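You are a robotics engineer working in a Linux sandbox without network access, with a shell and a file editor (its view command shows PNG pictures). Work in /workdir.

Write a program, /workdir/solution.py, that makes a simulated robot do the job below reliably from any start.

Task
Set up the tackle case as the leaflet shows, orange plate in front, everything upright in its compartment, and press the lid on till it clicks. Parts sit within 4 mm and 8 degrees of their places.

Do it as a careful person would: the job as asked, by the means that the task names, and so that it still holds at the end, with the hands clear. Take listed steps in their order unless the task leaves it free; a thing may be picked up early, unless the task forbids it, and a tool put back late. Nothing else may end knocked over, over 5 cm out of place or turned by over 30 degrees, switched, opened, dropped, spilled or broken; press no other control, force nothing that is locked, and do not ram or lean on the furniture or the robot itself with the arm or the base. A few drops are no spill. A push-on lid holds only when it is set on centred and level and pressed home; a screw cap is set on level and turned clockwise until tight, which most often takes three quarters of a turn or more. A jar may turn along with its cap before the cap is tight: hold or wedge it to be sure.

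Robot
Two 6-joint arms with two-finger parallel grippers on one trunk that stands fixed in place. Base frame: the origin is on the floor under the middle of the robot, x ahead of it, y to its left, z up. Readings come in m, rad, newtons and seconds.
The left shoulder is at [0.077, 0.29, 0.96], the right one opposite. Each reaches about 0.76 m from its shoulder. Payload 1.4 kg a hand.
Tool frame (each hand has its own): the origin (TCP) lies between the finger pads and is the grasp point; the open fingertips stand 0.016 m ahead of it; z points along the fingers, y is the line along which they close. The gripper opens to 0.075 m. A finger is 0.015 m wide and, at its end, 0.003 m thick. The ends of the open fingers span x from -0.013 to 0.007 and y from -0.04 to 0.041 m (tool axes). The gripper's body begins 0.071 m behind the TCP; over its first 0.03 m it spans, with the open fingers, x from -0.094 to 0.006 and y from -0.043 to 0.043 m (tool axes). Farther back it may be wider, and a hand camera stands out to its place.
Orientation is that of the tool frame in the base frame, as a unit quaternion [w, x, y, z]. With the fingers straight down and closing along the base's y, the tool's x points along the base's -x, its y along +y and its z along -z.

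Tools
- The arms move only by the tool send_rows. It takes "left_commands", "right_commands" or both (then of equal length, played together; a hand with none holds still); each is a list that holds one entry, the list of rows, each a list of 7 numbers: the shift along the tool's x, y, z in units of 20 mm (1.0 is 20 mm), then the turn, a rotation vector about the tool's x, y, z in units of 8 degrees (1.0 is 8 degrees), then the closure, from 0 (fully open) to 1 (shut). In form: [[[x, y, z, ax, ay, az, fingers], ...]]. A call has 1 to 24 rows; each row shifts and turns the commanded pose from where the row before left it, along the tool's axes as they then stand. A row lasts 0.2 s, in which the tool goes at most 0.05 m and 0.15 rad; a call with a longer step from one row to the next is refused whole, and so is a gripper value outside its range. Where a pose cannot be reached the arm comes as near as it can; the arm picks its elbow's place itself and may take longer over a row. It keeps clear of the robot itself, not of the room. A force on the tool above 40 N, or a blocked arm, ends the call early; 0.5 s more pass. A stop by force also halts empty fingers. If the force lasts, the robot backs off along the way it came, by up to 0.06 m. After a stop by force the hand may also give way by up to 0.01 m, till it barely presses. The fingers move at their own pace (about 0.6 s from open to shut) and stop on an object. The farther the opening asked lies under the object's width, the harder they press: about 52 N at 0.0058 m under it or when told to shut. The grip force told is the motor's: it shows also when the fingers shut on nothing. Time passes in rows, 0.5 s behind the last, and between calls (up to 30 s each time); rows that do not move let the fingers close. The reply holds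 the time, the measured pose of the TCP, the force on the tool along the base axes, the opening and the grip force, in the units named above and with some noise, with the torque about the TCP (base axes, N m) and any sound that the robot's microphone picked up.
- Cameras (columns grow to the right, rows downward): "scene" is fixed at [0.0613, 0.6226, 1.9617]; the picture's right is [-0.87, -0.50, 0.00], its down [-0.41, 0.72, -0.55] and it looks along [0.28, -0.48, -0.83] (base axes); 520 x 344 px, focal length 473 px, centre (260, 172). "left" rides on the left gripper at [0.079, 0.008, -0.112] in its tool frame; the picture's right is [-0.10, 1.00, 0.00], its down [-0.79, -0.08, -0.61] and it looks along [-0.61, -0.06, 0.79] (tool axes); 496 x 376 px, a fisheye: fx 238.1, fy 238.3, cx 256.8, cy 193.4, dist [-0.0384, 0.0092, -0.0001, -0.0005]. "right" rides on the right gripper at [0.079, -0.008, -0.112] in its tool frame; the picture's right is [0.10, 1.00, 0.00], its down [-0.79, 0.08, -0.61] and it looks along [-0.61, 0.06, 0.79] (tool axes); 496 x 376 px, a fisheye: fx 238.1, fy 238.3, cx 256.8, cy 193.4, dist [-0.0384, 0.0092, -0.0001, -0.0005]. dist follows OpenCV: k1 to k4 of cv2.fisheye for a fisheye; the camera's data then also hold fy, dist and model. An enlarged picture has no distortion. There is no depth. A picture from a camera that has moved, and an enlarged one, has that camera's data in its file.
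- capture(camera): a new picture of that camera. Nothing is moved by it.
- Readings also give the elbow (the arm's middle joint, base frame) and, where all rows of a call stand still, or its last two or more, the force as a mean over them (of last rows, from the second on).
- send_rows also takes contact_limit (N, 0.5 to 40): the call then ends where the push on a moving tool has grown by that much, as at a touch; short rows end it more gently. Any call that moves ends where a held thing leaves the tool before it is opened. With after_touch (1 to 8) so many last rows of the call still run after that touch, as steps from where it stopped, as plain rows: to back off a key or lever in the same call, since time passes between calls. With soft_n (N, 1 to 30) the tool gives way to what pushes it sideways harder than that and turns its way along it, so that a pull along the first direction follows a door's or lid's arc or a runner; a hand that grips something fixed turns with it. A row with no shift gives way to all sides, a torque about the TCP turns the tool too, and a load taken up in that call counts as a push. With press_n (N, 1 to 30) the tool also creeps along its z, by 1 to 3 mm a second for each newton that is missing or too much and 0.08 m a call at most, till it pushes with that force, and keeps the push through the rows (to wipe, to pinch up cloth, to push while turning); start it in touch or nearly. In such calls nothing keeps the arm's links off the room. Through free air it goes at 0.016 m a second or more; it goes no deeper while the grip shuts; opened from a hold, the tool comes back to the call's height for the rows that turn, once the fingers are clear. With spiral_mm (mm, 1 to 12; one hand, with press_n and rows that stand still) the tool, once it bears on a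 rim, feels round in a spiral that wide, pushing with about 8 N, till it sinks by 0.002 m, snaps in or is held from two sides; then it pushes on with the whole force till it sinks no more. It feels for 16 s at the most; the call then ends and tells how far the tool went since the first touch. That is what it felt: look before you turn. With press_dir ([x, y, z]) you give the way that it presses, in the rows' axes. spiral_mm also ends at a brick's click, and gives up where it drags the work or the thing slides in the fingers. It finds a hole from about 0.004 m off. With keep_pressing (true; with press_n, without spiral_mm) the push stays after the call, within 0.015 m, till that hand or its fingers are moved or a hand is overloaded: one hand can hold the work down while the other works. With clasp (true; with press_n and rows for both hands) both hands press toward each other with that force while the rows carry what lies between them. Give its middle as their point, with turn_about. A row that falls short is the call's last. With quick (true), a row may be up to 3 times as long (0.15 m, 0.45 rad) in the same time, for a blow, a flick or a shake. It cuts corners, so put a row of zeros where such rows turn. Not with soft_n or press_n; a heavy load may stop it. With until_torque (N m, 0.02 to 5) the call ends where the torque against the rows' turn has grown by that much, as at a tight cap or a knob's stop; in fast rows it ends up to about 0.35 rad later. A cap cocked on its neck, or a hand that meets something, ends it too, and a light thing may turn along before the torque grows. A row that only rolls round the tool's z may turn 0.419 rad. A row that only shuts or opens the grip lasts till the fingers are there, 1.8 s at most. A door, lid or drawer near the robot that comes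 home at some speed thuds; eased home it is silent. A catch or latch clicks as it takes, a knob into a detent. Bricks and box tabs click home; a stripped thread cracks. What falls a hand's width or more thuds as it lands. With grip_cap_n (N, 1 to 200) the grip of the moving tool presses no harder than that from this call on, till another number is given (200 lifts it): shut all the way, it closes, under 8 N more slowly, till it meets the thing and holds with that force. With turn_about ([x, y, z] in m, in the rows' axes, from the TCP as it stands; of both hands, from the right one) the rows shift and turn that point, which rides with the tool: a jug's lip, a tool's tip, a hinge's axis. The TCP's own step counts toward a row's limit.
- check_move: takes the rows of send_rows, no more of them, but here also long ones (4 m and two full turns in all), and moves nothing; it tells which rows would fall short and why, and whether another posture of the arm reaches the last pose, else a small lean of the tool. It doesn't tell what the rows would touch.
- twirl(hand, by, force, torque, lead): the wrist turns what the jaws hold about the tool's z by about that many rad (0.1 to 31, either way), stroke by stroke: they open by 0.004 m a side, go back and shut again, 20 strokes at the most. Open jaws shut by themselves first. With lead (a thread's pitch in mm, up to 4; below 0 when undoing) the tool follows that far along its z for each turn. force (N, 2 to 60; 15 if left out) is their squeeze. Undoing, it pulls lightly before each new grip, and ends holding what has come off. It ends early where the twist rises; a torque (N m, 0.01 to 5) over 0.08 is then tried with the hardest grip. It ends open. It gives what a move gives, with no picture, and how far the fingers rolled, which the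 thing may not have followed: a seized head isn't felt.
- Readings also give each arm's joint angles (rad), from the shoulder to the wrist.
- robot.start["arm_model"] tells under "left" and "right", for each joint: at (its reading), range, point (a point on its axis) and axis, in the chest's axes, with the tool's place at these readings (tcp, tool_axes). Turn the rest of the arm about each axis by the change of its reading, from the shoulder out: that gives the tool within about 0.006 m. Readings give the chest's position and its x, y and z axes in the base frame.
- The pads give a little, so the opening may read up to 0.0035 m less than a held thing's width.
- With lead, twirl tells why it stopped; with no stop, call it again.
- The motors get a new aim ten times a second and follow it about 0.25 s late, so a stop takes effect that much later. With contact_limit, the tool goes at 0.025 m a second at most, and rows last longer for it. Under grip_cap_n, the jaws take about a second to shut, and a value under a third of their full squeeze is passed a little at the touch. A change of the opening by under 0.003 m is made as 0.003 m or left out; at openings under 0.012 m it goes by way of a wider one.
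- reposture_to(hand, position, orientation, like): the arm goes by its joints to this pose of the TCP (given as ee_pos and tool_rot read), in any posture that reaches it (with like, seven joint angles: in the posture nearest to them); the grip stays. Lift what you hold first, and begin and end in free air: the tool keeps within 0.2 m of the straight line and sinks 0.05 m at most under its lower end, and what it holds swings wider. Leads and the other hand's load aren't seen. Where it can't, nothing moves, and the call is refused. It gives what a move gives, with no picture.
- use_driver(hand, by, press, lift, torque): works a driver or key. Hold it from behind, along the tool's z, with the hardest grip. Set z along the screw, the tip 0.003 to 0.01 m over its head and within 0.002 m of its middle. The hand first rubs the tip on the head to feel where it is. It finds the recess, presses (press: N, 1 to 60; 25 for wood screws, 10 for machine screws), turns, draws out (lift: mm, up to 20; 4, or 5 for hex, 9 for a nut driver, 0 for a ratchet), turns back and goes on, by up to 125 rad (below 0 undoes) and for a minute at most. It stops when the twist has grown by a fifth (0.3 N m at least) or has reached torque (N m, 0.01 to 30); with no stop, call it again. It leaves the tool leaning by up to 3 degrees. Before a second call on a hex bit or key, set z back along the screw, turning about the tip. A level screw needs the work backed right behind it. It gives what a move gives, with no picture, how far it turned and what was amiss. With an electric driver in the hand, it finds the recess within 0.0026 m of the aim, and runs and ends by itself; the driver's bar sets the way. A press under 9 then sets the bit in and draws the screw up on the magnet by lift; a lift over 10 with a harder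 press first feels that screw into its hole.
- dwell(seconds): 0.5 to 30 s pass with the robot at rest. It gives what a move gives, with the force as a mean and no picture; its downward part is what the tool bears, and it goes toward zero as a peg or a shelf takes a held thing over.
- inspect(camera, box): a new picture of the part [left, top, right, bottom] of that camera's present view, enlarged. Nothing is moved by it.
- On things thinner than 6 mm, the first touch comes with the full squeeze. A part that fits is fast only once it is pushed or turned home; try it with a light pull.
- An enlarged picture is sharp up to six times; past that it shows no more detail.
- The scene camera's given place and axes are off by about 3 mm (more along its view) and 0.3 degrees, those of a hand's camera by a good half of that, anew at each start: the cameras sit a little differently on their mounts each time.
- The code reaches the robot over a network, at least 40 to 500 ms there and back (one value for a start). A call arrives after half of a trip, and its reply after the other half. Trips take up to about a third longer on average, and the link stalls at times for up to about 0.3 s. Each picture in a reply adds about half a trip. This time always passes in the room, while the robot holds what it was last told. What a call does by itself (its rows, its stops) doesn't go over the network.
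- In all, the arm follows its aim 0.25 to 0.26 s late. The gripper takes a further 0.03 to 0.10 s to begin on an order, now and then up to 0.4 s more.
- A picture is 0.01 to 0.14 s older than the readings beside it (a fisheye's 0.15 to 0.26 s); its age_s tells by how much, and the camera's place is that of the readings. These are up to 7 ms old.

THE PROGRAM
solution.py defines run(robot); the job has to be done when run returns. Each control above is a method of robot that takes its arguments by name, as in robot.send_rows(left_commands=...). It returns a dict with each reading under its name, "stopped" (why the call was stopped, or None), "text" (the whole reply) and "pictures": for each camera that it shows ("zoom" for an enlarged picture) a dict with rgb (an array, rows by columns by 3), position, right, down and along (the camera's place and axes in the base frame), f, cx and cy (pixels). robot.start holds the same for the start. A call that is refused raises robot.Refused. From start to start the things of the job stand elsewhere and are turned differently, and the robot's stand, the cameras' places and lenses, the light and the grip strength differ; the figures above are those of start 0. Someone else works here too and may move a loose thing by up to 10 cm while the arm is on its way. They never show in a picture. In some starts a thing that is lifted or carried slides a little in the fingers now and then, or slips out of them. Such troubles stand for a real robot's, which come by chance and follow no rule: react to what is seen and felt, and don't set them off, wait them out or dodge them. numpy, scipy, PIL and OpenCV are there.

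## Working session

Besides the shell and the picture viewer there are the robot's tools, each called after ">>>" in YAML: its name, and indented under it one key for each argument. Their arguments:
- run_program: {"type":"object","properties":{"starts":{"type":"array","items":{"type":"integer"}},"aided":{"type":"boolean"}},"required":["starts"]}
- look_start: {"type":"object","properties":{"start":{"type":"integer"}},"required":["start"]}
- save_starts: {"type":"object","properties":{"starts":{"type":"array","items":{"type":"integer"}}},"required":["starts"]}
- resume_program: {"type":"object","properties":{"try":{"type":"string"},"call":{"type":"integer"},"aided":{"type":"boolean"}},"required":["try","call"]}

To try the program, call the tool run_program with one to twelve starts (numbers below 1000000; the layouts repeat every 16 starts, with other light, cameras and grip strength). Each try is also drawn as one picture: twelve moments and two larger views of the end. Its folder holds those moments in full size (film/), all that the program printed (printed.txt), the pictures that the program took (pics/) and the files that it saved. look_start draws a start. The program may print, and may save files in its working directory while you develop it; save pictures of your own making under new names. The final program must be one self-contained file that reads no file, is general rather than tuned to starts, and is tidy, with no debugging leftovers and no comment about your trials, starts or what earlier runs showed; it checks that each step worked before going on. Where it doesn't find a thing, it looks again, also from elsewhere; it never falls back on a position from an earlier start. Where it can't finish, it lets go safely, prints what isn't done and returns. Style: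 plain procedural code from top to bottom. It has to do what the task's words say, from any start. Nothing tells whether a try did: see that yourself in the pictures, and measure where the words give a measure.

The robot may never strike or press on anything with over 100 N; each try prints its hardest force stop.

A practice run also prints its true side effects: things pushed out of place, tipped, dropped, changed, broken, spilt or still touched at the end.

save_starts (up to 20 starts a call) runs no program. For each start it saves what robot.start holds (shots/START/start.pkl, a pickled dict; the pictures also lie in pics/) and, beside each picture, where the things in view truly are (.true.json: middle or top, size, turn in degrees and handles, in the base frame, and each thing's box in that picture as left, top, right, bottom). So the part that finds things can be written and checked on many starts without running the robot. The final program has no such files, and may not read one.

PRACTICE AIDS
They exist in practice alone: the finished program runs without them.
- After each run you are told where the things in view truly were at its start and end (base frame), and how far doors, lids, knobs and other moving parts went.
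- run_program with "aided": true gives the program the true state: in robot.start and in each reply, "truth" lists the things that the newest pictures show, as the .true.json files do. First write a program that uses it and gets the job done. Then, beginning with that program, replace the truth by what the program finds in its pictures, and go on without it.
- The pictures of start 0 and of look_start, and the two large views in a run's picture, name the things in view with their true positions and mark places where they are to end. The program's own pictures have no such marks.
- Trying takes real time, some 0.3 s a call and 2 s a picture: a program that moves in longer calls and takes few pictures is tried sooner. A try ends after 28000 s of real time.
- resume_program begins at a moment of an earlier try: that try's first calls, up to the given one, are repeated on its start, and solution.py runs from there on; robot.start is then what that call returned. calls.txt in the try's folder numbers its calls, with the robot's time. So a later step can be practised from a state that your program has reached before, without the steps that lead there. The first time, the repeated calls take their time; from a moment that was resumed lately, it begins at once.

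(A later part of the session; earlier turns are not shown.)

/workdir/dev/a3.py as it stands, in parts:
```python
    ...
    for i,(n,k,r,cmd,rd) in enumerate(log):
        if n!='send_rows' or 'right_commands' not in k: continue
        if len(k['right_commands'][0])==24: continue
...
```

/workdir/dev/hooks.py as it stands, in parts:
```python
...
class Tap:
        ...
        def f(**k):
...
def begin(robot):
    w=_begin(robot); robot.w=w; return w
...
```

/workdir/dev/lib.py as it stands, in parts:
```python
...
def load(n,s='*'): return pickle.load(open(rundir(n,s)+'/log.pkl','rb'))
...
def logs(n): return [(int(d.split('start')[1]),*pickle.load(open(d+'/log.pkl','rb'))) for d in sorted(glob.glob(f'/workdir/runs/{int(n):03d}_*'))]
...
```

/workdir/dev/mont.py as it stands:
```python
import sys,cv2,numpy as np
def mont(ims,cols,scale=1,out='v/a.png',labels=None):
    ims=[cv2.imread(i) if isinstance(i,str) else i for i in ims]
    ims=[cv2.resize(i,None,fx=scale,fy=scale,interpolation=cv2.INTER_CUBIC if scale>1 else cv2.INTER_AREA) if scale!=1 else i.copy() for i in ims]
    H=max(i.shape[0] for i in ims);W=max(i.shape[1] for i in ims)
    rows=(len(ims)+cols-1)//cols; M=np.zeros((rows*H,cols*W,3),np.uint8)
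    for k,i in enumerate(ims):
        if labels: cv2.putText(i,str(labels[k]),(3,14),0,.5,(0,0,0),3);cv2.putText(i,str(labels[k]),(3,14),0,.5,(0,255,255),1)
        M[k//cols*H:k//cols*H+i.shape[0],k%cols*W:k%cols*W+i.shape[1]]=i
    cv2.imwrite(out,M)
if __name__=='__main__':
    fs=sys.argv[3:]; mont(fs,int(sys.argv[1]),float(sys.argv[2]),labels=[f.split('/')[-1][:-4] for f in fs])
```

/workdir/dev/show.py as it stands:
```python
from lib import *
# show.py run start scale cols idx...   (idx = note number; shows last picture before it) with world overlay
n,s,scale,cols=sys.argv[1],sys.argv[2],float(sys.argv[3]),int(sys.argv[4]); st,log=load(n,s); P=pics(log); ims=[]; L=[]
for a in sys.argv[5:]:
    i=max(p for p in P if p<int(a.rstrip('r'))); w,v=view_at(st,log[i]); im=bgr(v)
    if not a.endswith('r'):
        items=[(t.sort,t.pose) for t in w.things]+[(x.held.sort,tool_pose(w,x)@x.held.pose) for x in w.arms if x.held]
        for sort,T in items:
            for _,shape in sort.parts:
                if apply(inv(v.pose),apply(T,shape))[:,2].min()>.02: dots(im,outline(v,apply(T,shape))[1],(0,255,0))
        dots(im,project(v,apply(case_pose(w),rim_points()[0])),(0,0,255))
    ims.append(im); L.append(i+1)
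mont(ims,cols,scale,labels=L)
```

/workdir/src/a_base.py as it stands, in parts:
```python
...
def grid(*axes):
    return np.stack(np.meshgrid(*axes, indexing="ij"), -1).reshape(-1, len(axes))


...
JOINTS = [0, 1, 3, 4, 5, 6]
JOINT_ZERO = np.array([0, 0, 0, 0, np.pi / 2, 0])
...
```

>>> run_program:
  starts: [0,2,3]
  aided: true

```text
start 0: the program ran to its end; ended at 841 s after 481 calls; force stops 0; side effects: none; picture: runs/018_start0/film.png
truly, at the start (base frame, m): tackle case middle [0.569, -0.122, 0.761], turned -84.0 degrees; divider middle [0.369, -0.329, 0.766], turned -89.0 degrees; divider middle [0.37, -0.365, 0.766], turned -89.0 degrees; divider middle [0.37, -0.401, 0.766], turned -89.0 degrees; divider middle [0.371, -0.437, 0.766], turned -89.0 degrees; divider middle [0.371, -0.473, 0.766], turned -89.0 degrees; divider middle [0.372, -0.509, 0.766], turned -89.0 degrees; gold jigging lure middle [0.381, 0.325, 0.748], turned 135.0 degrees; teal jigging lure middle [0.329, -0.002, 0.748], turned -88.0 degrees; green bait pot middle [0.472, 0.097, 0.752], turned 74.0 degrees; blue line spool middle [0.506, 0.224, 0.749], turned 178.0 degrees; blue line spool middle [0.414, -0.159, 0.749], turned -84.0 degrees; black bait pot middle [0.435, 0.166, 0.752], turned -60.0 degrees; red bobber middle [0.326, -0.161, 0.757], turned -110.0 degrees; yellow bobber middle [0.612, 0.193, 0.757], turned 51.0 degrees; pink depth weight middle [0.636, 0.101, 0.755], turned 165.0 degrees
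truly, at the end (base frame, m): tackle case middle [0.487, -0.158, 0.761], turned -89.0 degrees; divider middle [0.428, -0.227, 0.762], turned -89.0 degrees; divider middle [0.428, -0.158, 0.762], turned -89.0 degrees; divider middle [0.49, -0.226, 0.762], turned -90.0 degrees; divider middle [0.55, -0.157, 0.762], turned -89.0 degrees; divider middle [0.427, -0.09, 0.762], turned -89.0 degrees; divider middle [0.488, -0.089, 0.762], turned -89.0 degrees; gold jigging lure middle [0.411, 0.31, 0.748], turned 61.0 degrees; teal jigging lure middle [0.329, -0.002, 0.748], turned -88.0 degrees; green bait pot middle [0.472, 0.097, 0.752], turned 74.0 degrees; blue line spool middle [0.506, 0.224, 0.749], turned 178.0 degrees; blue line spool middle [0.372, -0.07, 0.749], turned -76.0 degrees; black bait pot middle [0.435, 0.166, 0.752], turned -60.0 degrees; red bobber middle [0.326, -0.161, 0.757], turned -110.0 degrees; yellow bobber middle [0.612, 0.193, 0.757], turned 51.0 degrees; pink depth weight middle [0.636, 0.101, 0.755], turned 165.0 degrees
Not done: the gold lure could not be put in its place

start 2: the program ran to its end; ended at 900 s after 572 calls; force stops 0; side effects: none; picture: runs/018_start2/film.png
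truly, at the start (base frame, m): tackle case middle [0.616, 0.066, 0.761], turned 79.0 degrees; divider middle [0.382, -0.216, 0.766], turned -90.0 degrees; divider middle [0.381, -0.252, 0.766], turned -90.0 degrees; divider middle [0.381, -0.288, 0.766], turned -90.0 degrees; divider middle [0.381, -0.324, 0.766], turned -90.0 degrees; divider middle [0.38, -0.36, 0.766], turned -90.0 degrees; divider middle [0.38, -0.396, 0.766], turned -90.0 degrees; gold jigging lure middle [0.385, 0.223, 0.748], turned 55.0 degrees; teal jigging lure middle [0.596, 0.436, 0.748], turned 96.0 degrees; green bait pot middle [0.508, 0.334, 0.752], turned 43.0 degrees; blue line spool middle [0.595, 0.35, 0.749], turned -36.0 degrees; blue line spool middle [0.443, -0.081, 0.749], turned -113.0 degrees; black bait pot middle [0.42, 0.314, 0.752], turned 3.0 degrees; red bobber middle [0.397, 0.059, 0.757], turned -71.0 degrees; yellow bobber middle [0.454, 0.216, 0.757], turned 148.0 degrees; pink depth weight middle [0.773, 0.246, 0.755], turned -65.0 degrees
truly, at the end (base frame, m): tackle case middle [0.466, -0.006, 0.761], turned -89.0 degrees; divider middle [0.528, 0.028, 0.745], turned -15.0 degrees; divider middle [0.466, 0.062, 0.762], turned -89.0 degrees; divider middle [0.488, 0.04, 0.772], turned -12.0 degrees; divider middle [0.45, 0.027, 0.767], turned -179.0 degrees; divider middle [0.529, -0.046, 0.745], turned 85.0 degrees; divider middle [0.529, -0.005, 0.762], turned -89.0 degrees; gold jigging lure middle [0.385, 0.223, 0.748], turned 55.0 degrees; teal jigging lure middle [0.596, 0.436, 0.748], turned 96.0 degrees; green bait pot middle [0.508, 0.334, 0.752], turned 43.0 degrees; blue line spool middle [0.595, 0.35, 0.749], turned -36.0 degrees; blue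 line spool middle [0.48, -0.23, 0.755], turned -144.0 degrees; black bait pot middle [0.466, 0.365, 0.752], turned 9.0 degrees; red bobber middle [0.413, 0.426, 0.757], turned -11.0 degrees; yellow bobber middle [0.454, 0.216, 0.757], turned 148.0 degrees; pink depth weight middle [0.773, 0.246, 0.755], turned -65.0 degrees
Not done: the divider could not be put in its place

start 3: the program ran to its end; ended at 758 s after 487 calls; force stops 0; side effects: none; picture: runs/018_start3/film.png
truly, at the start (base frame, m): tackle case middle [0.569, -0.124, 0.761], turned -87.0 degrees; divider middle [0.337, -0.305, 0.766], turned -76.0 degrees; divider middle [0.346, -0.34, 0.766], turned -76.0 degrees; divider middle [0.355, -0.375, 0.766], turned -76.0 degrees; divider middle [0.364, -0.41, 0.766], turned -76.0 degrees; divider middle [0.372, -0.445, 0.766], turned -76.0 degrees; divider middle [0.381, -0.48, 0.766], turned -76.0 degrees; gold jigging lure middle [0.404, -0.073, 0.748], turned 125.0 degrees; teal jigging lure middle [0.347, 0.108, 0.748], turned 177.0 degrees; green bait pot middle [0.424, 0.009, 0.752], turned -102.0 degrees; blue line spool middle [0.551, 0.256, 0.749], turned 94.0 degrees; blue line spool middle [0.412, -0.172, 0.749], turned -170.0 degrees; black bait pot middle [0.311, 0.184, 0.752], turned -89.0 degrees; red bobber middle [0.617, 0.09, 0.757], turned -150.0 degrees; yellow bobber middle [0.515, 0.127, 0.757], turned -99.0 degrees; pink depth weight middle [0.709, 0.181, 0.755], turned 81.0 degrees
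truly, at the end (base frame, m): tackle case middle [0.456, -0.121, 0.761], turned -91.0 degrees; divider middle [0.396, -0.121, 0.762], turned -91.0 degrees; divider middle [0.396, -0.074, 0.745], turned 27.0 degrees; divider middle [0.398, -0.052, 0.762], turned -91.0 degrees; divider middle [0.456, -0.19, 0.762], turned -91.0 degrees; divider middle [0.458, -0.053, 0.762], turned -91.0 degrees; divider middle [0.518, -0.122, 0.762], turned -91.0 degrees; gold jigging lure middle [0.409, 0.159, 0.748], turned 180.0 degrees; teal jigging lure middle [0.347, 0.108, 0.748], turned 177.0 degrees; green bait pot middle [0.452, 0.074, 0.752], turned -103.0 degrees; blue line spool middle [0.551, 0.256, 0.749], turned 94.0 degrees; blue line spool middle [0.456, -0.351, 0.76], turned 159.0 degrees; black bait pot middle [0.311, 0.184, 0.752], turned -89.0 degrees; red bobber middle [0.617, 0.09, 0.757], turned -150.0 degrees; yellow bobber middle [0.515, 0.127, 0.757], turned -99.0 degrees; pink depth weight middle [0.709, 0.181, 0.755], turned 81.0 degrees
Not done: no divider was found
```

```bash
cd /workdir; cat > dev/tm.py <<'EOF'
from lib import *
for s,st,log in logs(sys.argv[1]):
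    W=np.array([e[2]['wall'] for e in log]); N=np.array([e[0] for e in log]); d=W[:,1]-W[:,0]
    print(s,time.strftime('%H:%M:%S',time.gmtime(W[0,0])),'total',round(W[-1,1]-W[0,0]),'compute',round(W[-1,1]-W[0,0]-d.sum()),[(n,int((N==n).sum()),round(d[N==n].sum())) for n in sorted(set(N.tolist()))])
EOF
python3 dev/tm.py 18; grep -v -e slot -e sunk -e width runs/018_start0/notes.txt | tail -n +38| cut -c1-100 | head -100
```

```text
0 01:31:36 total 446 compute 30 [('capture', 108, 77), ('inspect', 59, 40), ('reposture_to', 2, 1), ('send_rows', 312, 298)]
2 01:31:36 total 500 compute 23 [('capture', 131, 76), ('inspect', 56, 29), ('reposture_to', 2, 1), ('send_rows', 383, 371)]
3 01:31:37 total 408 compute 24 [('capture', 122, 74), ('inspect', 46, 25), ('reposture_to', 2, 1), ('send_rows', 317, 286)]
194 in place divider [ 0.  -0.1  0.7  0.   0.   5.4]
194 pack divider right [ 0.362 -0.472] 0.1
198 measure 0.81 1 0.97
202 measure 0.72 1 0.87
213 measure 0.43 0.78 1
228 measure 0.43 0.78 1
234 depth 0.03765
238 measure 0.64 0.67 0.65
238 in place divider [ 0.  -0.4  0.8  0.   0.   8.6]
238 pack divider right [ 0.36  -0.363] 0.2
242 measure 0.87 1 0.99
244 measure 0.85 1 0.87
254 measure 0.72 0.8 1
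254 watched [ 0.3  0.  -0.2  0.  -2.   0. ]
269 measure 0.73 0.79 1
269 watched [-0.217  0.     0.14  -0.     0.661  0.   ]
281 measure 0.7 0.8 1
281 watched [ 0.042  0.    -0.137  0.    -0.181  0.   ]
289 depth 0.03784
293 measure 0.65 0.66 0.66
293 in place divider [0.  0.1 0.7 0.  0.  8.7]
293 pack divider right [ 0.353 -0.334] 0.3
297 measure 0 1 0
297 pack divider right [ 0.353 -0.324] 0.3
301 measure 0.65 1 1
303 measure 0.85 1 0.79
303 pack divider right [ 0.362 -0.322] 0.2
308 measure 0.91 1 1
310 measure 0.85 1 0.88
320 measure 0.68 0.79 1
320 watched [-0.1 -0.  -0.5 -0.   4.4  0. ]
332 measure 0.67 0.79 1
332 watched [-0.061 -0.     0.255 -0.    -0.306  0.   ]
347 measure 0.7 0.79 1
347 watched [ 0.1 -0.  -0.2 -0.   1.4  0. ]
353 depth 0.0374
357 measure 0.59 0.66 0.58
357 in place divider [ 0.   0.2  0.3  0.   0.  10.5]
357 stand [ 0.483 -0.156  0.009] [ 0.483 -0.156] 0.008542
357 aside gold lure left [0.377 0.322] [0.406 0.31 ] 11 2.743
364 measure 0.85 0.89 0.94
366 measure 0.78 0.89 0.97
371 measure 0.79 0.66 0.94
371 grip [  2.8   0.4  -0.5  -2.6   0.3 -40. ]
373 measure 0.8 0.66 0.94
373 grip [-0.  -0.   0.1 -3.3 -0.4  0.9]
377 laid [-0.1  0.9 -0.2  5.3  1.1 -4.1]
380 pack gold lure left [0.407 0.308] 7.8
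384 measure 0.44 0.82 0.92
388 pack gold lure left [0.408 0.31 ] 6.6
393 measure 0.6 0.82 0.92
393 pack gold lure left [0.412 0.317] 6.4
397 measure 0.59 0.83 0.93
399 measure 0.43 0.77 0.32
404 pack gold lure left [0.408 0.31 ] 6.5
409 measure 0.6 0.82 0.91
409 pack gold lure left [0.413 0.317] 6.3
413 measure 0.56 0.83 0.94
415 measure 0.44 0.77 0.33
420 pack gold lure left [0.408 0.309] 6.5
425 measure 0.58 0.82 0.91
425 pack gold lure left [0.412 0.317] 6.3
429 measure 0.63 0.83 0.92
431 measure 0.45 0.77 0.33
436 pack gold lure left [0.408 0.309] 6.3
441 measure 0.59 0.82 0.92
441 pack gold lure left [0.412 0.317] 6.3
445 measure 0.57 0.83 0.93
447 measure 0.41 0.77 0.33
452 pack gold lure left [0.408 0.309] 6.3
457 measure 0.55 0.82 0.91
457 pack gold lure left [0.413 0.317] 6.4
461 measure 0.59 0.83 0.94
463 measure 0.43 0.77 0.32
468 pack gold lure left [0.408 0.309] 6.3
473 measure 0.58 0.82 0.91
473 pack gold lure left [0.413 0.317] 6.3
477 measure 0.6 0.83 0.94
479 measure 0.45 0.76 0.32
```

```bash
cd /workdir; for s in 2 3; do echo == $s; grep -e missing -e stand -e aside -e stroke -e ' case ' -e STOP runs/018_start$s/notes.txt | cut -c1-90; done; grep -e slot -e watched -e depth -e 'in place' runs/018_start2/notes.txt | cut -c1-80 | head -40; python3 dev/show.py 18 0 0.8 4 364 366 371 384 393 399 213 254
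```

```text
== 2
70 missing ['lid'] 19 7
70 stand [0.6 0.1 3. ] [ 0.46 -0.  ] 0
70 aside spool right [ 0.438 -0.079] [ 0.478 -0.23 ] 1 0.0002291
93 aside red bobber left [0.392 0.061] [0.409 0.43 ] 1 2.511e-05
114 aside purple weight left [0.45 0.13] [0.348 0.37 ] 1 0.003659
118 stroke right [0.03 0.04] 23 29
135 case [0.5 0.  1. ]
135 stroke left [-0.03   0.035] 29 29
153 case [ 0.464 -0.003  0.026]
== 3
70 missing ['lid'] 18 7
70 stand [ 0.563 -0.124  0.057] [ 0.445 -0.12 ] 0
70 aside spool right [ 0.406 -0.173] [ 0.453 -0.35 ] 1 0.0001215
90 aside green pot left [0.419 0.007] [0.449 0.07 ] 1 2.885e-06
110 aside gold lure left [ 0.398 -0.074] [0.408 0.16 ] 1 0.002563
131 stroke right [-0.03  -0.035] 11 11
146 case [ 0.458 -0.122 -0.001]
146 stroke right [-0.03   0.033] 11 11
156 case [ 0.455 -0.124  0.004]
156 stroke right [-0.03   0.033] 11 11
166 case [ 0.451 -0.124 -0.009]
170 watched [-1.9 -0.   0.9 -0.   1.4 -0. ]
174 slot [  1.7   0.   34.8   0.1 -51.4  -0.7]
175 slot [  0.5   0.6  33.    1.8 -47.4   0.2]
176 slot [-0.1  0.1 22.   3.1 -6.7 -2.1]
178 depth 0.03735
200 watched [  0.2  -0.    1.1  -0.  -19.6  -0. ]
205 slot [  2.2   1.6  38.1  -2.2 -54.9   0.9]
206 slot [  1.8   1.6  38.8   2.9 -56.4  -1. ]
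207 slot [  2.4   2.1  36.1   6.5 -22.7  -2.6]
215 watched [-0.012 -0.    -0.095 -0.     0.279 -0.   ]
220 slot [  5.1   2.   36.9   3.6 -62.8   5. ]
221 slot [  2.9   1.6  38.    4.8 -60.6   0.9]
222 slot [  5.    3.8  35.9  13.6 -37.   -0.3]
230 watched [-0.  -0.   0.3 -0.  -4.9 -0. ]
233 slot [  2.4   0.3  37.8   3.5 -57.4   0.1]
234 slot [  1.8   1.1  37.3   4.8 -51.6  -1. ]
235 slot [  1.8   1.4  35.8   8.6 -21.2  -3.1]
243 watched [ 0.2 -0.  -0.  -0.  -1.  -0. ]
247 slot [  3.7   0.3  37.8   3.7 -58.2   0.1]
248 slot [  3.6   1.7  38.    8.5 -58.2  -4.7]
249 slot [  4.2   2.7  36.9  13.2 -32.   -4.6]
273 watched [ -1.2  -0.    1.   -0.  -18.7  -0. ]
278 slot [  7.3   3.5  36.7  11.6 -69.6   3.3]
279 slot [  3.6   4.1  37.5  13.8 -61.1  -1.7]
280 slot [  3.3   4.1  36.5  16.4 -27.    2. ]
288 watched [ 0.3 -0.   0.3 -0.  -9.4 -0. ]
291 slot [  5.4   1.1  36.8   2.4 -59.4  -1.3]
292 slot [  3.3   1.1  37.5   9.1 -61.3  -3.4]
293 slot [  4.7   2.2  36.6   8.4 -29.3   1.7]
301 watched [-1.9 -0.  -1.3 -0.  13.5 -0. ]
306 slot [  1.7   0.   37.1   2.5 -58.4  -5.6]
307 slot [  1.    0.6  36.8   3.9 -52.5  -1.6]
308 slot [  1.1   0.9  35.1   4.7 -19.9   1.9]
316 watched [ 1.4 -0.   1.7 -0.   1.5 -0. ]
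321 slot [  0.5  -1.   37.4  -1.9 -48.1   0.1]
322 slot [  0.1  -0.7  37.1  -1.2 -48.3  -0.9]
323 slot [  1.5  -0.3  35.5   2.4 -20.   -1. ]
326 in place divider [ 0.   1.9  0.4 -0.  -0.  38.9]
345 watched [-0.1 -0.   0.7 -0.  -8.3  0. ]
349 slot [  1.3  -1.   34.1   1.4 -51.3  -2. ]
```

View /workdir/v/a.png

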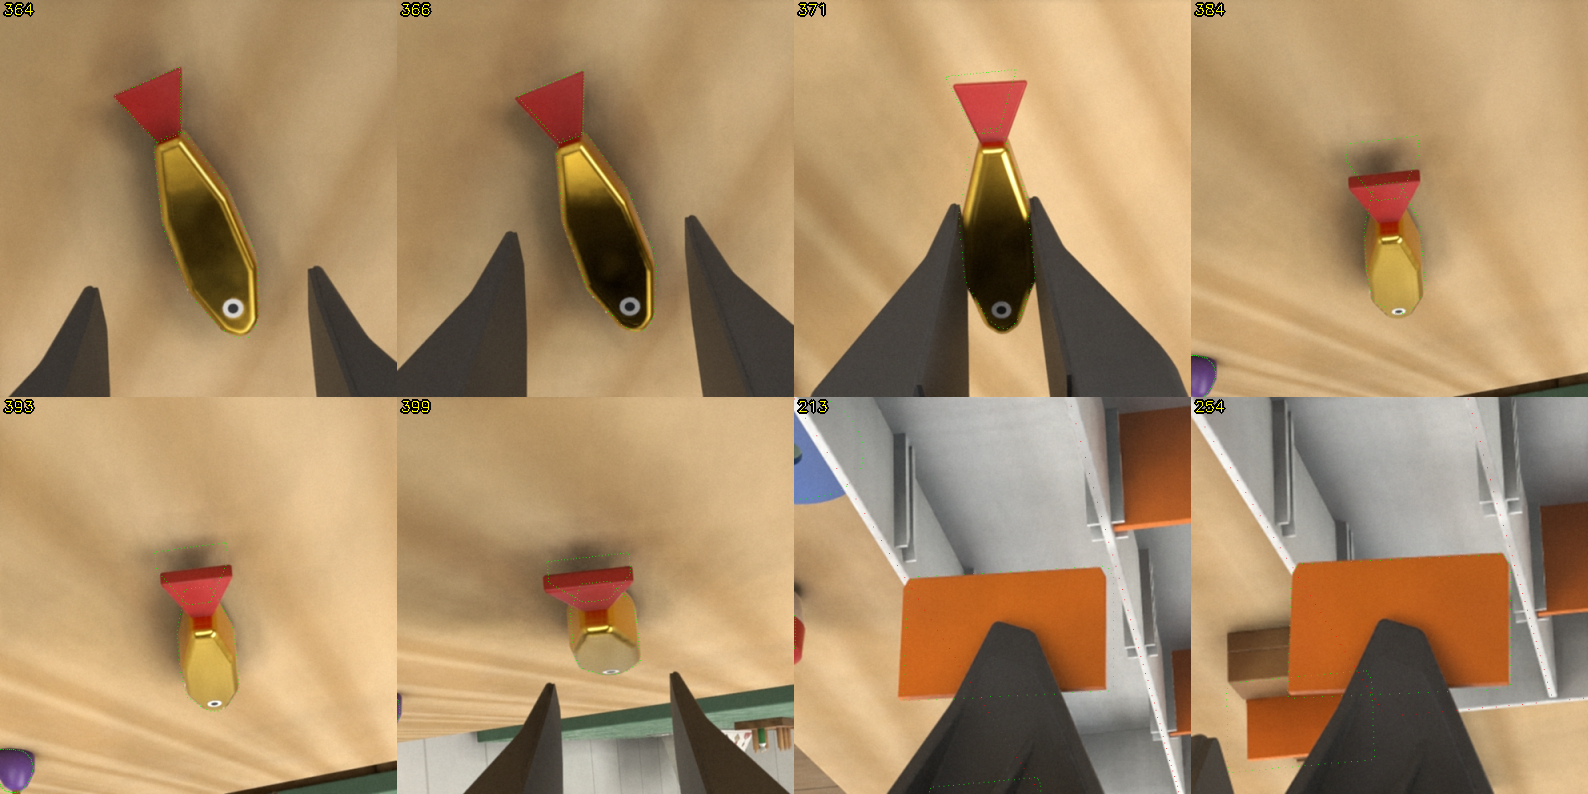

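```bash
cd /workdir; cat > dev/f1.py <<'EOF'
from lib import *
import matplotlib; matplotlib.use('Agg'); import matplotlib.pyplot as plt
fig,ax=plt.subplots(2,6,figsize=(19,6.5))
for r,(s,st,log) in enumerate(logs(18)[:2]):
    D=[]
    for i in range(5,len(log)-1):
        if log[i][0]=='send_rows' and 'right_commands' in log[i][1] and len(log[i][1]['right_commands'][0])>1:
            a,b=log[i][3]['arms'][1],log[i+1][3]['arms'][1]
            D.append(np.r_[b['q']-a['q'],a['aim']-b['q'],i])
    D=np.array(D)
    for j in range(6):
        ax[r,j].scatter(np.arcsinh(D[:,j]/.003),D[:,6+j]*1000,c=D[:,12],s=8,cmap='jet'); ax[r,j].set_ylim(-35,35) if j in(1,2) else ax[r,j].set_ylim(-18,18); ax[r,j].grid(); ax[r,j].set_title(f's{s} q{j}')
plt.tight_layout(); plt.savefig('v/a.png',dpi=85)
EOF
python3 dev/f1.py
```

```text
Traceback (most recent call last):
  File "/workdir/dev/f1.py", line 2, in <module>
    import matplotlib; matplotlib.use('Agg'); import matplotlib.pyplot as plt
    ^^^^^^^^^^^^^^^^^
ModuleNotFoundError: No module named 'matplotlib'
```

View /workdir/v/a.png

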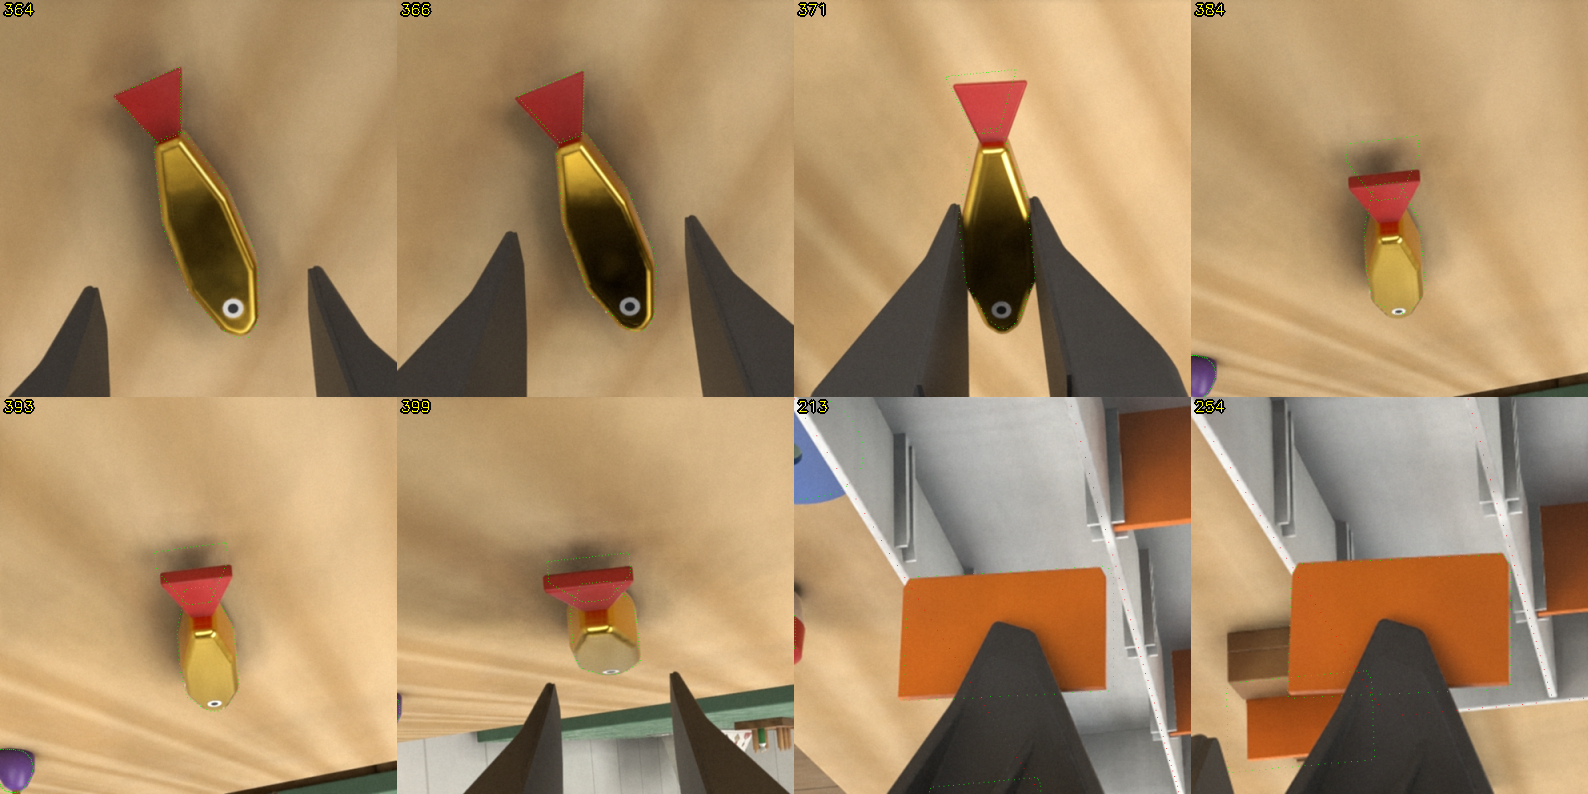

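```bash
cd /workdir; cat >> dev/lib.py <<'EOF'
def scatter(x,y,c,xr,yr,gx,gy,W=260,H=220):
    im=np.full((H,W,3),255,np.uint8); f=lambda a,b:(int((a-xr[0])/(xr[1]-xr[0])*W),int(H-(b-yr[0])/(yr[1]-yr[0])*H))
    for g in np.arange(np.ceil(xr[0]/gx)*gx,xr[1],gx): cv2.line(im,f(g,yr[0]),f(g,yr[1]),(120,)*3 if abs(g)<1e-9 else (220,)*3)
    for g in np.arange(np.ceil(yr[0]/gy)*gy,yr[1],gy): cv2.line(im,f(xr[0],g),f(xr[1],g),(120,)*3 if abs(g)<1e-9 else (220,)*3)
    C=cv2.applyColorMap((255*(c-np.min(c))/(np.ptp(c)+1e-9)).astype(np.uint8)[:,None],cv2.COLORMAP_JET)[:,0]
    for a,b,k in zip(x,y,C): cv2.circle(im,f(a,b),1,tuple(int(v) for v in k),-1)
    cv2.rectangle(im,(0,0),(W-1,H-1),(0,0,0)); return im
EOF
cat > dev/f1.py <<'EOF'
from lib import *
ims=[]
for r,(s,st,log) in enumerate(logs(18)[:2]):
    D=[]
    for i in range(5,len(log)-1):
        if log[i][0]=='send_rows' and 'right_commands' in log[i][1] and len(log[i][1]['right_commands'][0])>1:
            a,b=log[i][3]['arms'][1],log[i+1][3]['arms'][1]
            D.append(np.r_[b['q']-a['q'],a['aim']-b['q'],i])
    D=np.array(D)
    for j in range(6): ims.append(scatter(np.arcsinh(D[:,j]/.002),D[:,6+j]*1000,D[:,12],(-7,7),(-35,35) if j in(1,2) else (-18,18),1,5))
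mont(ims,6)
EOF
python3 dev/f1.py
```

```text
(no output)
```

View /workdir/v/a.png

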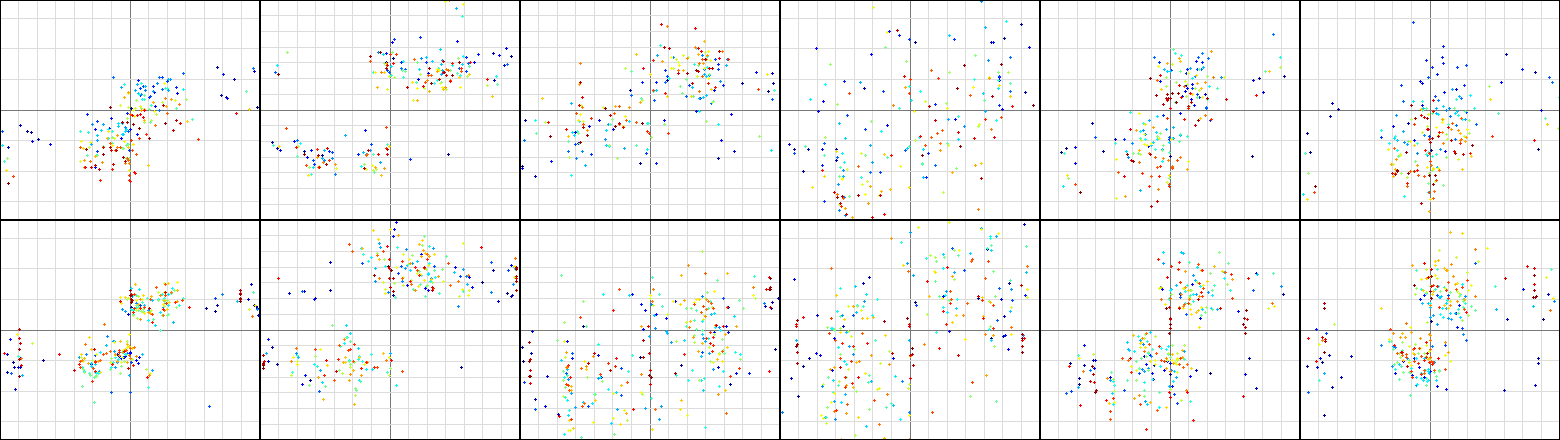

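```bash
cd /workdir; cat > dev/f2.py <<'EOF'
from lib import *
st,log=load(sys.argv[1],sys.argv[2]); w=begin(SimpleNamespace(start=st)); A=w.arms[1]
for i in range(int(sys.argv[3]),int(sys.argv[4])):
    if log[i][0]=='send_rows' and 'right_commands' in log[i][1]:
        a,b=log[i][3]['arms'][1],log[i+1][3]['arms'][1]; f=lambda v:' '.join(f'{x:5.1f}' if abs(x)<100 else f'{x:5.0f}' for x in v*1000)
        raw=(np.array(log[i][2]['right_joint angles'])[JOINTS]-JOINT_ZERO)*A.sign
        print(i,f"{len(log[i][1]['right_commands'][0]):2d}",'dq',f(b['q']-a['q']),'| lag',f(a['aim']-b['q']),'|',''.join('+' if x>0 else '-' for x in a['way']))
EOF
python3 dev/f2.py 18 2 184 250
```

```text
184  2 dq  -0.0   0.0  -0.0  -0.0  -0.0  -0.0 | lag  -7.4  -7.3  -2.1  -1.7  -9.3  -7.1 | --+---
187  4 dq  10.6  48.3   2.1 -32.2  13.0  35.4 | lag   1.3  12.8  -0.6 -10.5   3.3   3.3 | +++-++
188  3 dq  -7.6  -3.2   2.2  -7.9  -9.4  -0.2 | lag  -6.2 -10.4  -1.1  -8.5  -3.1   4.3 | --+--+
190  6 dq  -3.2  63.7  27.1 -96.2   3.6   2.0 | lag  -2.5  14.4   5.1 -14.3   8.1   3.5 | -++-++
191  4 dq   1.4  -0.7   0.5  -2.0   0.8  -0.8 | lag  -4.0  15.1   4.6 -12.3   7.4   4.3 | -++-++
192  9 dq  -1.9  -140 -84.4   222   0.2   0.0 | lag  -1.8  -8.8 -12.6   3.0   6.7   3.6 | ---+++
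193 22 dq   327   823 -1360   524   113   260 | lag   4.6  19.9 -21.8   9.4   9.1   3.9 | ++-+++
195  3 dq   3.1  -1.8  16.2 -17.8   1.3  -0.4 | lag   4.9  19.6  -8.5   2.9  12.7   6.0 | +++-++
196  4 dq   1.7   4.3  25.2 -30.8   1.6   1.3 | lag   4.0  21.9  -5.5  -0.4  12.4   5.4 | +++-++
200  4 dq  -7.7  32.4 -36.5  25.8  -8.6   1.1 | lag  -5.4  18.4 -23.2  12.5  -3.3   5.3 | -+-+-+
201  3 dq  -1.8  -5.4  -5.9  12.0   9.4   2.7 | lag  -4.5  -5.8 -19.9   3.6   3.5   2.7 | ---+++
202  3 dq  -0.7   2.2  18.1 -18.7  -9.5  -5.0 | lag  -3.7  20.7 -19.3   7.2  -2.0  -5.7 | -++---
203  3 dq   6.4   2.7  -7.6   5.8   5.5  -0.6 | lag   4.3  18.9 -29.7  12.4   3.4  -4.7 | ++-++-
204  5 dq   3.6   7.7  -2.7 -10.2   0.5   5.0 | lag   0.7  17.5  11.0 -15.8  -6.8   2.0 | +++--+
205  5 dq  -6.3 -10.1  16.6 -10.4  -3.1   2.0 | lag  -5.7   1.3  -1.5   5.8 -12.2   4.4 | --+--+
206 11 dq  -8.0  62.0  -117  82.1 -22.2  -1.6 | lag  -6.0  37.1  -9.7  -1.7 -10.3  -7.8 | -+-+--
207  5 dq  -0.5  -8.2 -82.3  82.5  -2.5  -2.8 | lag  -4.0  -1.2 -27.3  13.1  -0.4  -2.8 | ---+--
208  4 dq   7.9 -38.8  92.4 -62.3  18.8  -0.2 | lag   5.9 -16.6   4.2  -8.2   9.4  -8.2 | +-+-+-
210  3 dq   1.1  -5.1   6.1  -1.8   4.1   0.7 | lag   6.6 -16.0  -3.2  -7.7  10.2  -8.3 | +-+-+-
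211  4 dq   0.1  -2.2  32.2 -40.1  -0.7  -0.7 | lag   6.8 -12.7   5.1 -11.8  12.6  -8.2 | +-+-+-
215  4 dq   5.0  -3.2  33.4 -34.0   9.9  -1.0 | lag   2.8 -12.7   0.9  -5.1   5.6  -7.0 | +-+-+-
216  3 dq  -6.1  -2.4  16.1   5.8   0.3  -0.2 | lag  -6.9  23.2 -15.9  10.1  -8.4  -6.8 | -+++--
217  3 dq  -4.8   7.7 -21.6   7.5  -6.6  -0.2 | lag  -3.6  17.8 -23.5   2.8  -3.5  -6.4 | -+-+--
218  3 dq   7.8   0.7 -12.0  -1.1  -0.2  -1.5 | lag   4.0 -17.8  11.4 -14.7  -2.8  -4.7 | +-+---
219  6 dq   2.3  -4.5  45.0 -48.1   3.4   0.9 | lag   1.6  25.9  -0.1  -2.8   5.8   7.0 | +++-++
220  5 dq   0.8 -11.8  17.2  -1.4  -1.2   5.5 | lag   3.7  -4.2   2.8  19.1 -12.7   7.5 | +-++-+
221 12 dq -11.8  53.5  -100  61.0 -20.9   1.5 | lag  -6.9  48.0 -33.2  24.4 -12.2   3.6 | -+-+-+
222  6 dq  -0.8  -8.6 -85.0  76.8   1.1   1.6 | lag  -3.7  -9.8 -22.3  15.3  -4.7   2.0 | ---+-+
223  4 dq   9.5 -59.8   131 -64.6  19.0  -1.5 | lag   6.8 -10.9  -7.8   0.3   8.4  -8.9 | +-+-+-
225  3 dq   4.5  -4.9  -9.4   6.6   4.8  -0.3 | lag   5.0  -8.5 -18.8   5.7   7.1  -8.5 | +--++-
226  4 dq   1.7  11.4  53.5 -50.0   0.1  -0.9 | lag   3.0  16.7 -13.2   3.1   6.5  -8.0 | +++-+-
230  3 dq  -5.3  -2.8   7.7  -7.2  -1.1  -2.3 | lag  -7.1  21.8 -16.2   2.3  -5.9  -6.3 | -++---
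231  3 dq  -2.4   8.9 -14.5   6.1  -2.8   2.2 | lag  -6.2  15.4 -15.1   3.6  -3.8   4.9 | -+-+-+
232  6 dq  -1.7  -0.5  23.1 -30.1  -0.4  -0.4 | lag  -4.6  20.1  -2.6  -5.6  -3.1   6.0 | -++--+
233  5 dq   5.7   8.1 -16.2  13.1  -3.6   2.7 | lag   5.8  21.0  -4.5   5.0  -8.5   6.2 | ++-+-+
234 11 dq -12.6  51.9  -100  72.2 -20.4   1.1 | lag  -6.1  41.5 -15.1   0.0  -8.5   2.5 | -+-+-+
235  5 dq  -1.3  -9.5 -77.3  76.5  -0.9   0.1 | lag  -4.8  -2.5 -25.6  14.9  -3.1   4.3 | ---+-+
236  4 dq  14.0 -48.9   101 -68.1  26.1  -6.3 | lag   4.1 -11.6  -7.1   0.2   6.5  -6.5 | +-+-+-
238  3 dq   1.0  -5.3   9.6  -5.5   1.8   1.7 | lag   3.7  -9.4 -12.8   5.0   6.3   7.0 | +-+-++
239  4 dq   0.1   5.2  42.8 -41.9   1.9   4.5 | lag   3.4  17.3 -18.1   6.8   4.3   3.3 | +++-++
243  3 dq   0.4  -4.2  18.7 -16.5  -5.2  -8.6 | lag   3.1 -10.1 -15.6   4.0  -1.0  -1.9 | +-+---
244  3 dq   0.4  -2.3  -2.8   3.8   2.2   6.0 | lag   2.5  -7.7 -13.1  -0.4   7.3   5.0 | +-+-++
245  3 dq  -5.8  -3.9  19.4 -22.8   3.3  -1.0 | lag  -6.9  24.1 -31.1  19.5   4.7   6.6 | -++-++
246  5 dq  -2.0   8.2   4.0 -11.9  -3.1   0.6 | lag  -5.4  26.7 -14.3   3.9  -1.8   6.6 | -++--+
247  5 dq   6.3   0.8  -2.2   2.0  -2.2   6.7 | lag   5.1  26.4  -8.1  11.8  -8.2   4.3 | ++++-+
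248 11 dq -11.5  48.5 -96.0  65.5 -19.3  -2.5 | lag  -7.0  50.1 -21.6  13.4  -9.1  -7.0 | -+-+--
249  2 dq   2.3  -2.6   0.1  -1.0   2.6  -0.4 | lag  -9.3  52.7 -21.7  14.3 -11.8  -6.6 | -+-+--
```

```bash
cd /workdir; ls; wc -l src/*.py dev/*.py
```

```text
dev
pics
runs
shots
solution.py
src
start0
v
   330 src/a_base.py
   295 src/b_cam.py
   230 src/c_things.py
   255 src/d_plan.py
   435 src/e_work.py
    17 dev/a1.py
    14 dev/a2.py
    22 dev/a3.py
    34 dev/base.py
    12 dev/cam.py
    27 dev/d1.py
    15 dev/e2.py
    22 dev/e3.py
    24 dev/e4.py
    23 dev/e5.py
    24 dev/e6.py
    11 dev/f1.py
     7 dev/f2.py
    33 dev/fit1.py
    94 dev/fit2.py
    37 dev/fit3.py
    46 dev/fit4.py
    46 dev/hooks.py
    19 dev/k1.py
    45 dev/k2.py
    30 dev/kin.py
    17 dev/lay.py
    44 dev/lib.py
    87 dev/m0.py
    26 dev/m1.py
    12 dev/mont.py
    29 dev/p1.py
     9 dev/p2.py
    15 dev/r1.py
    13 dev/show.py
    27 dev/t.py
     4 dev/tm.py
    14 dev/x1.py
    24 dev/x2.py
     7 dev/x3.py
  2475 total
```

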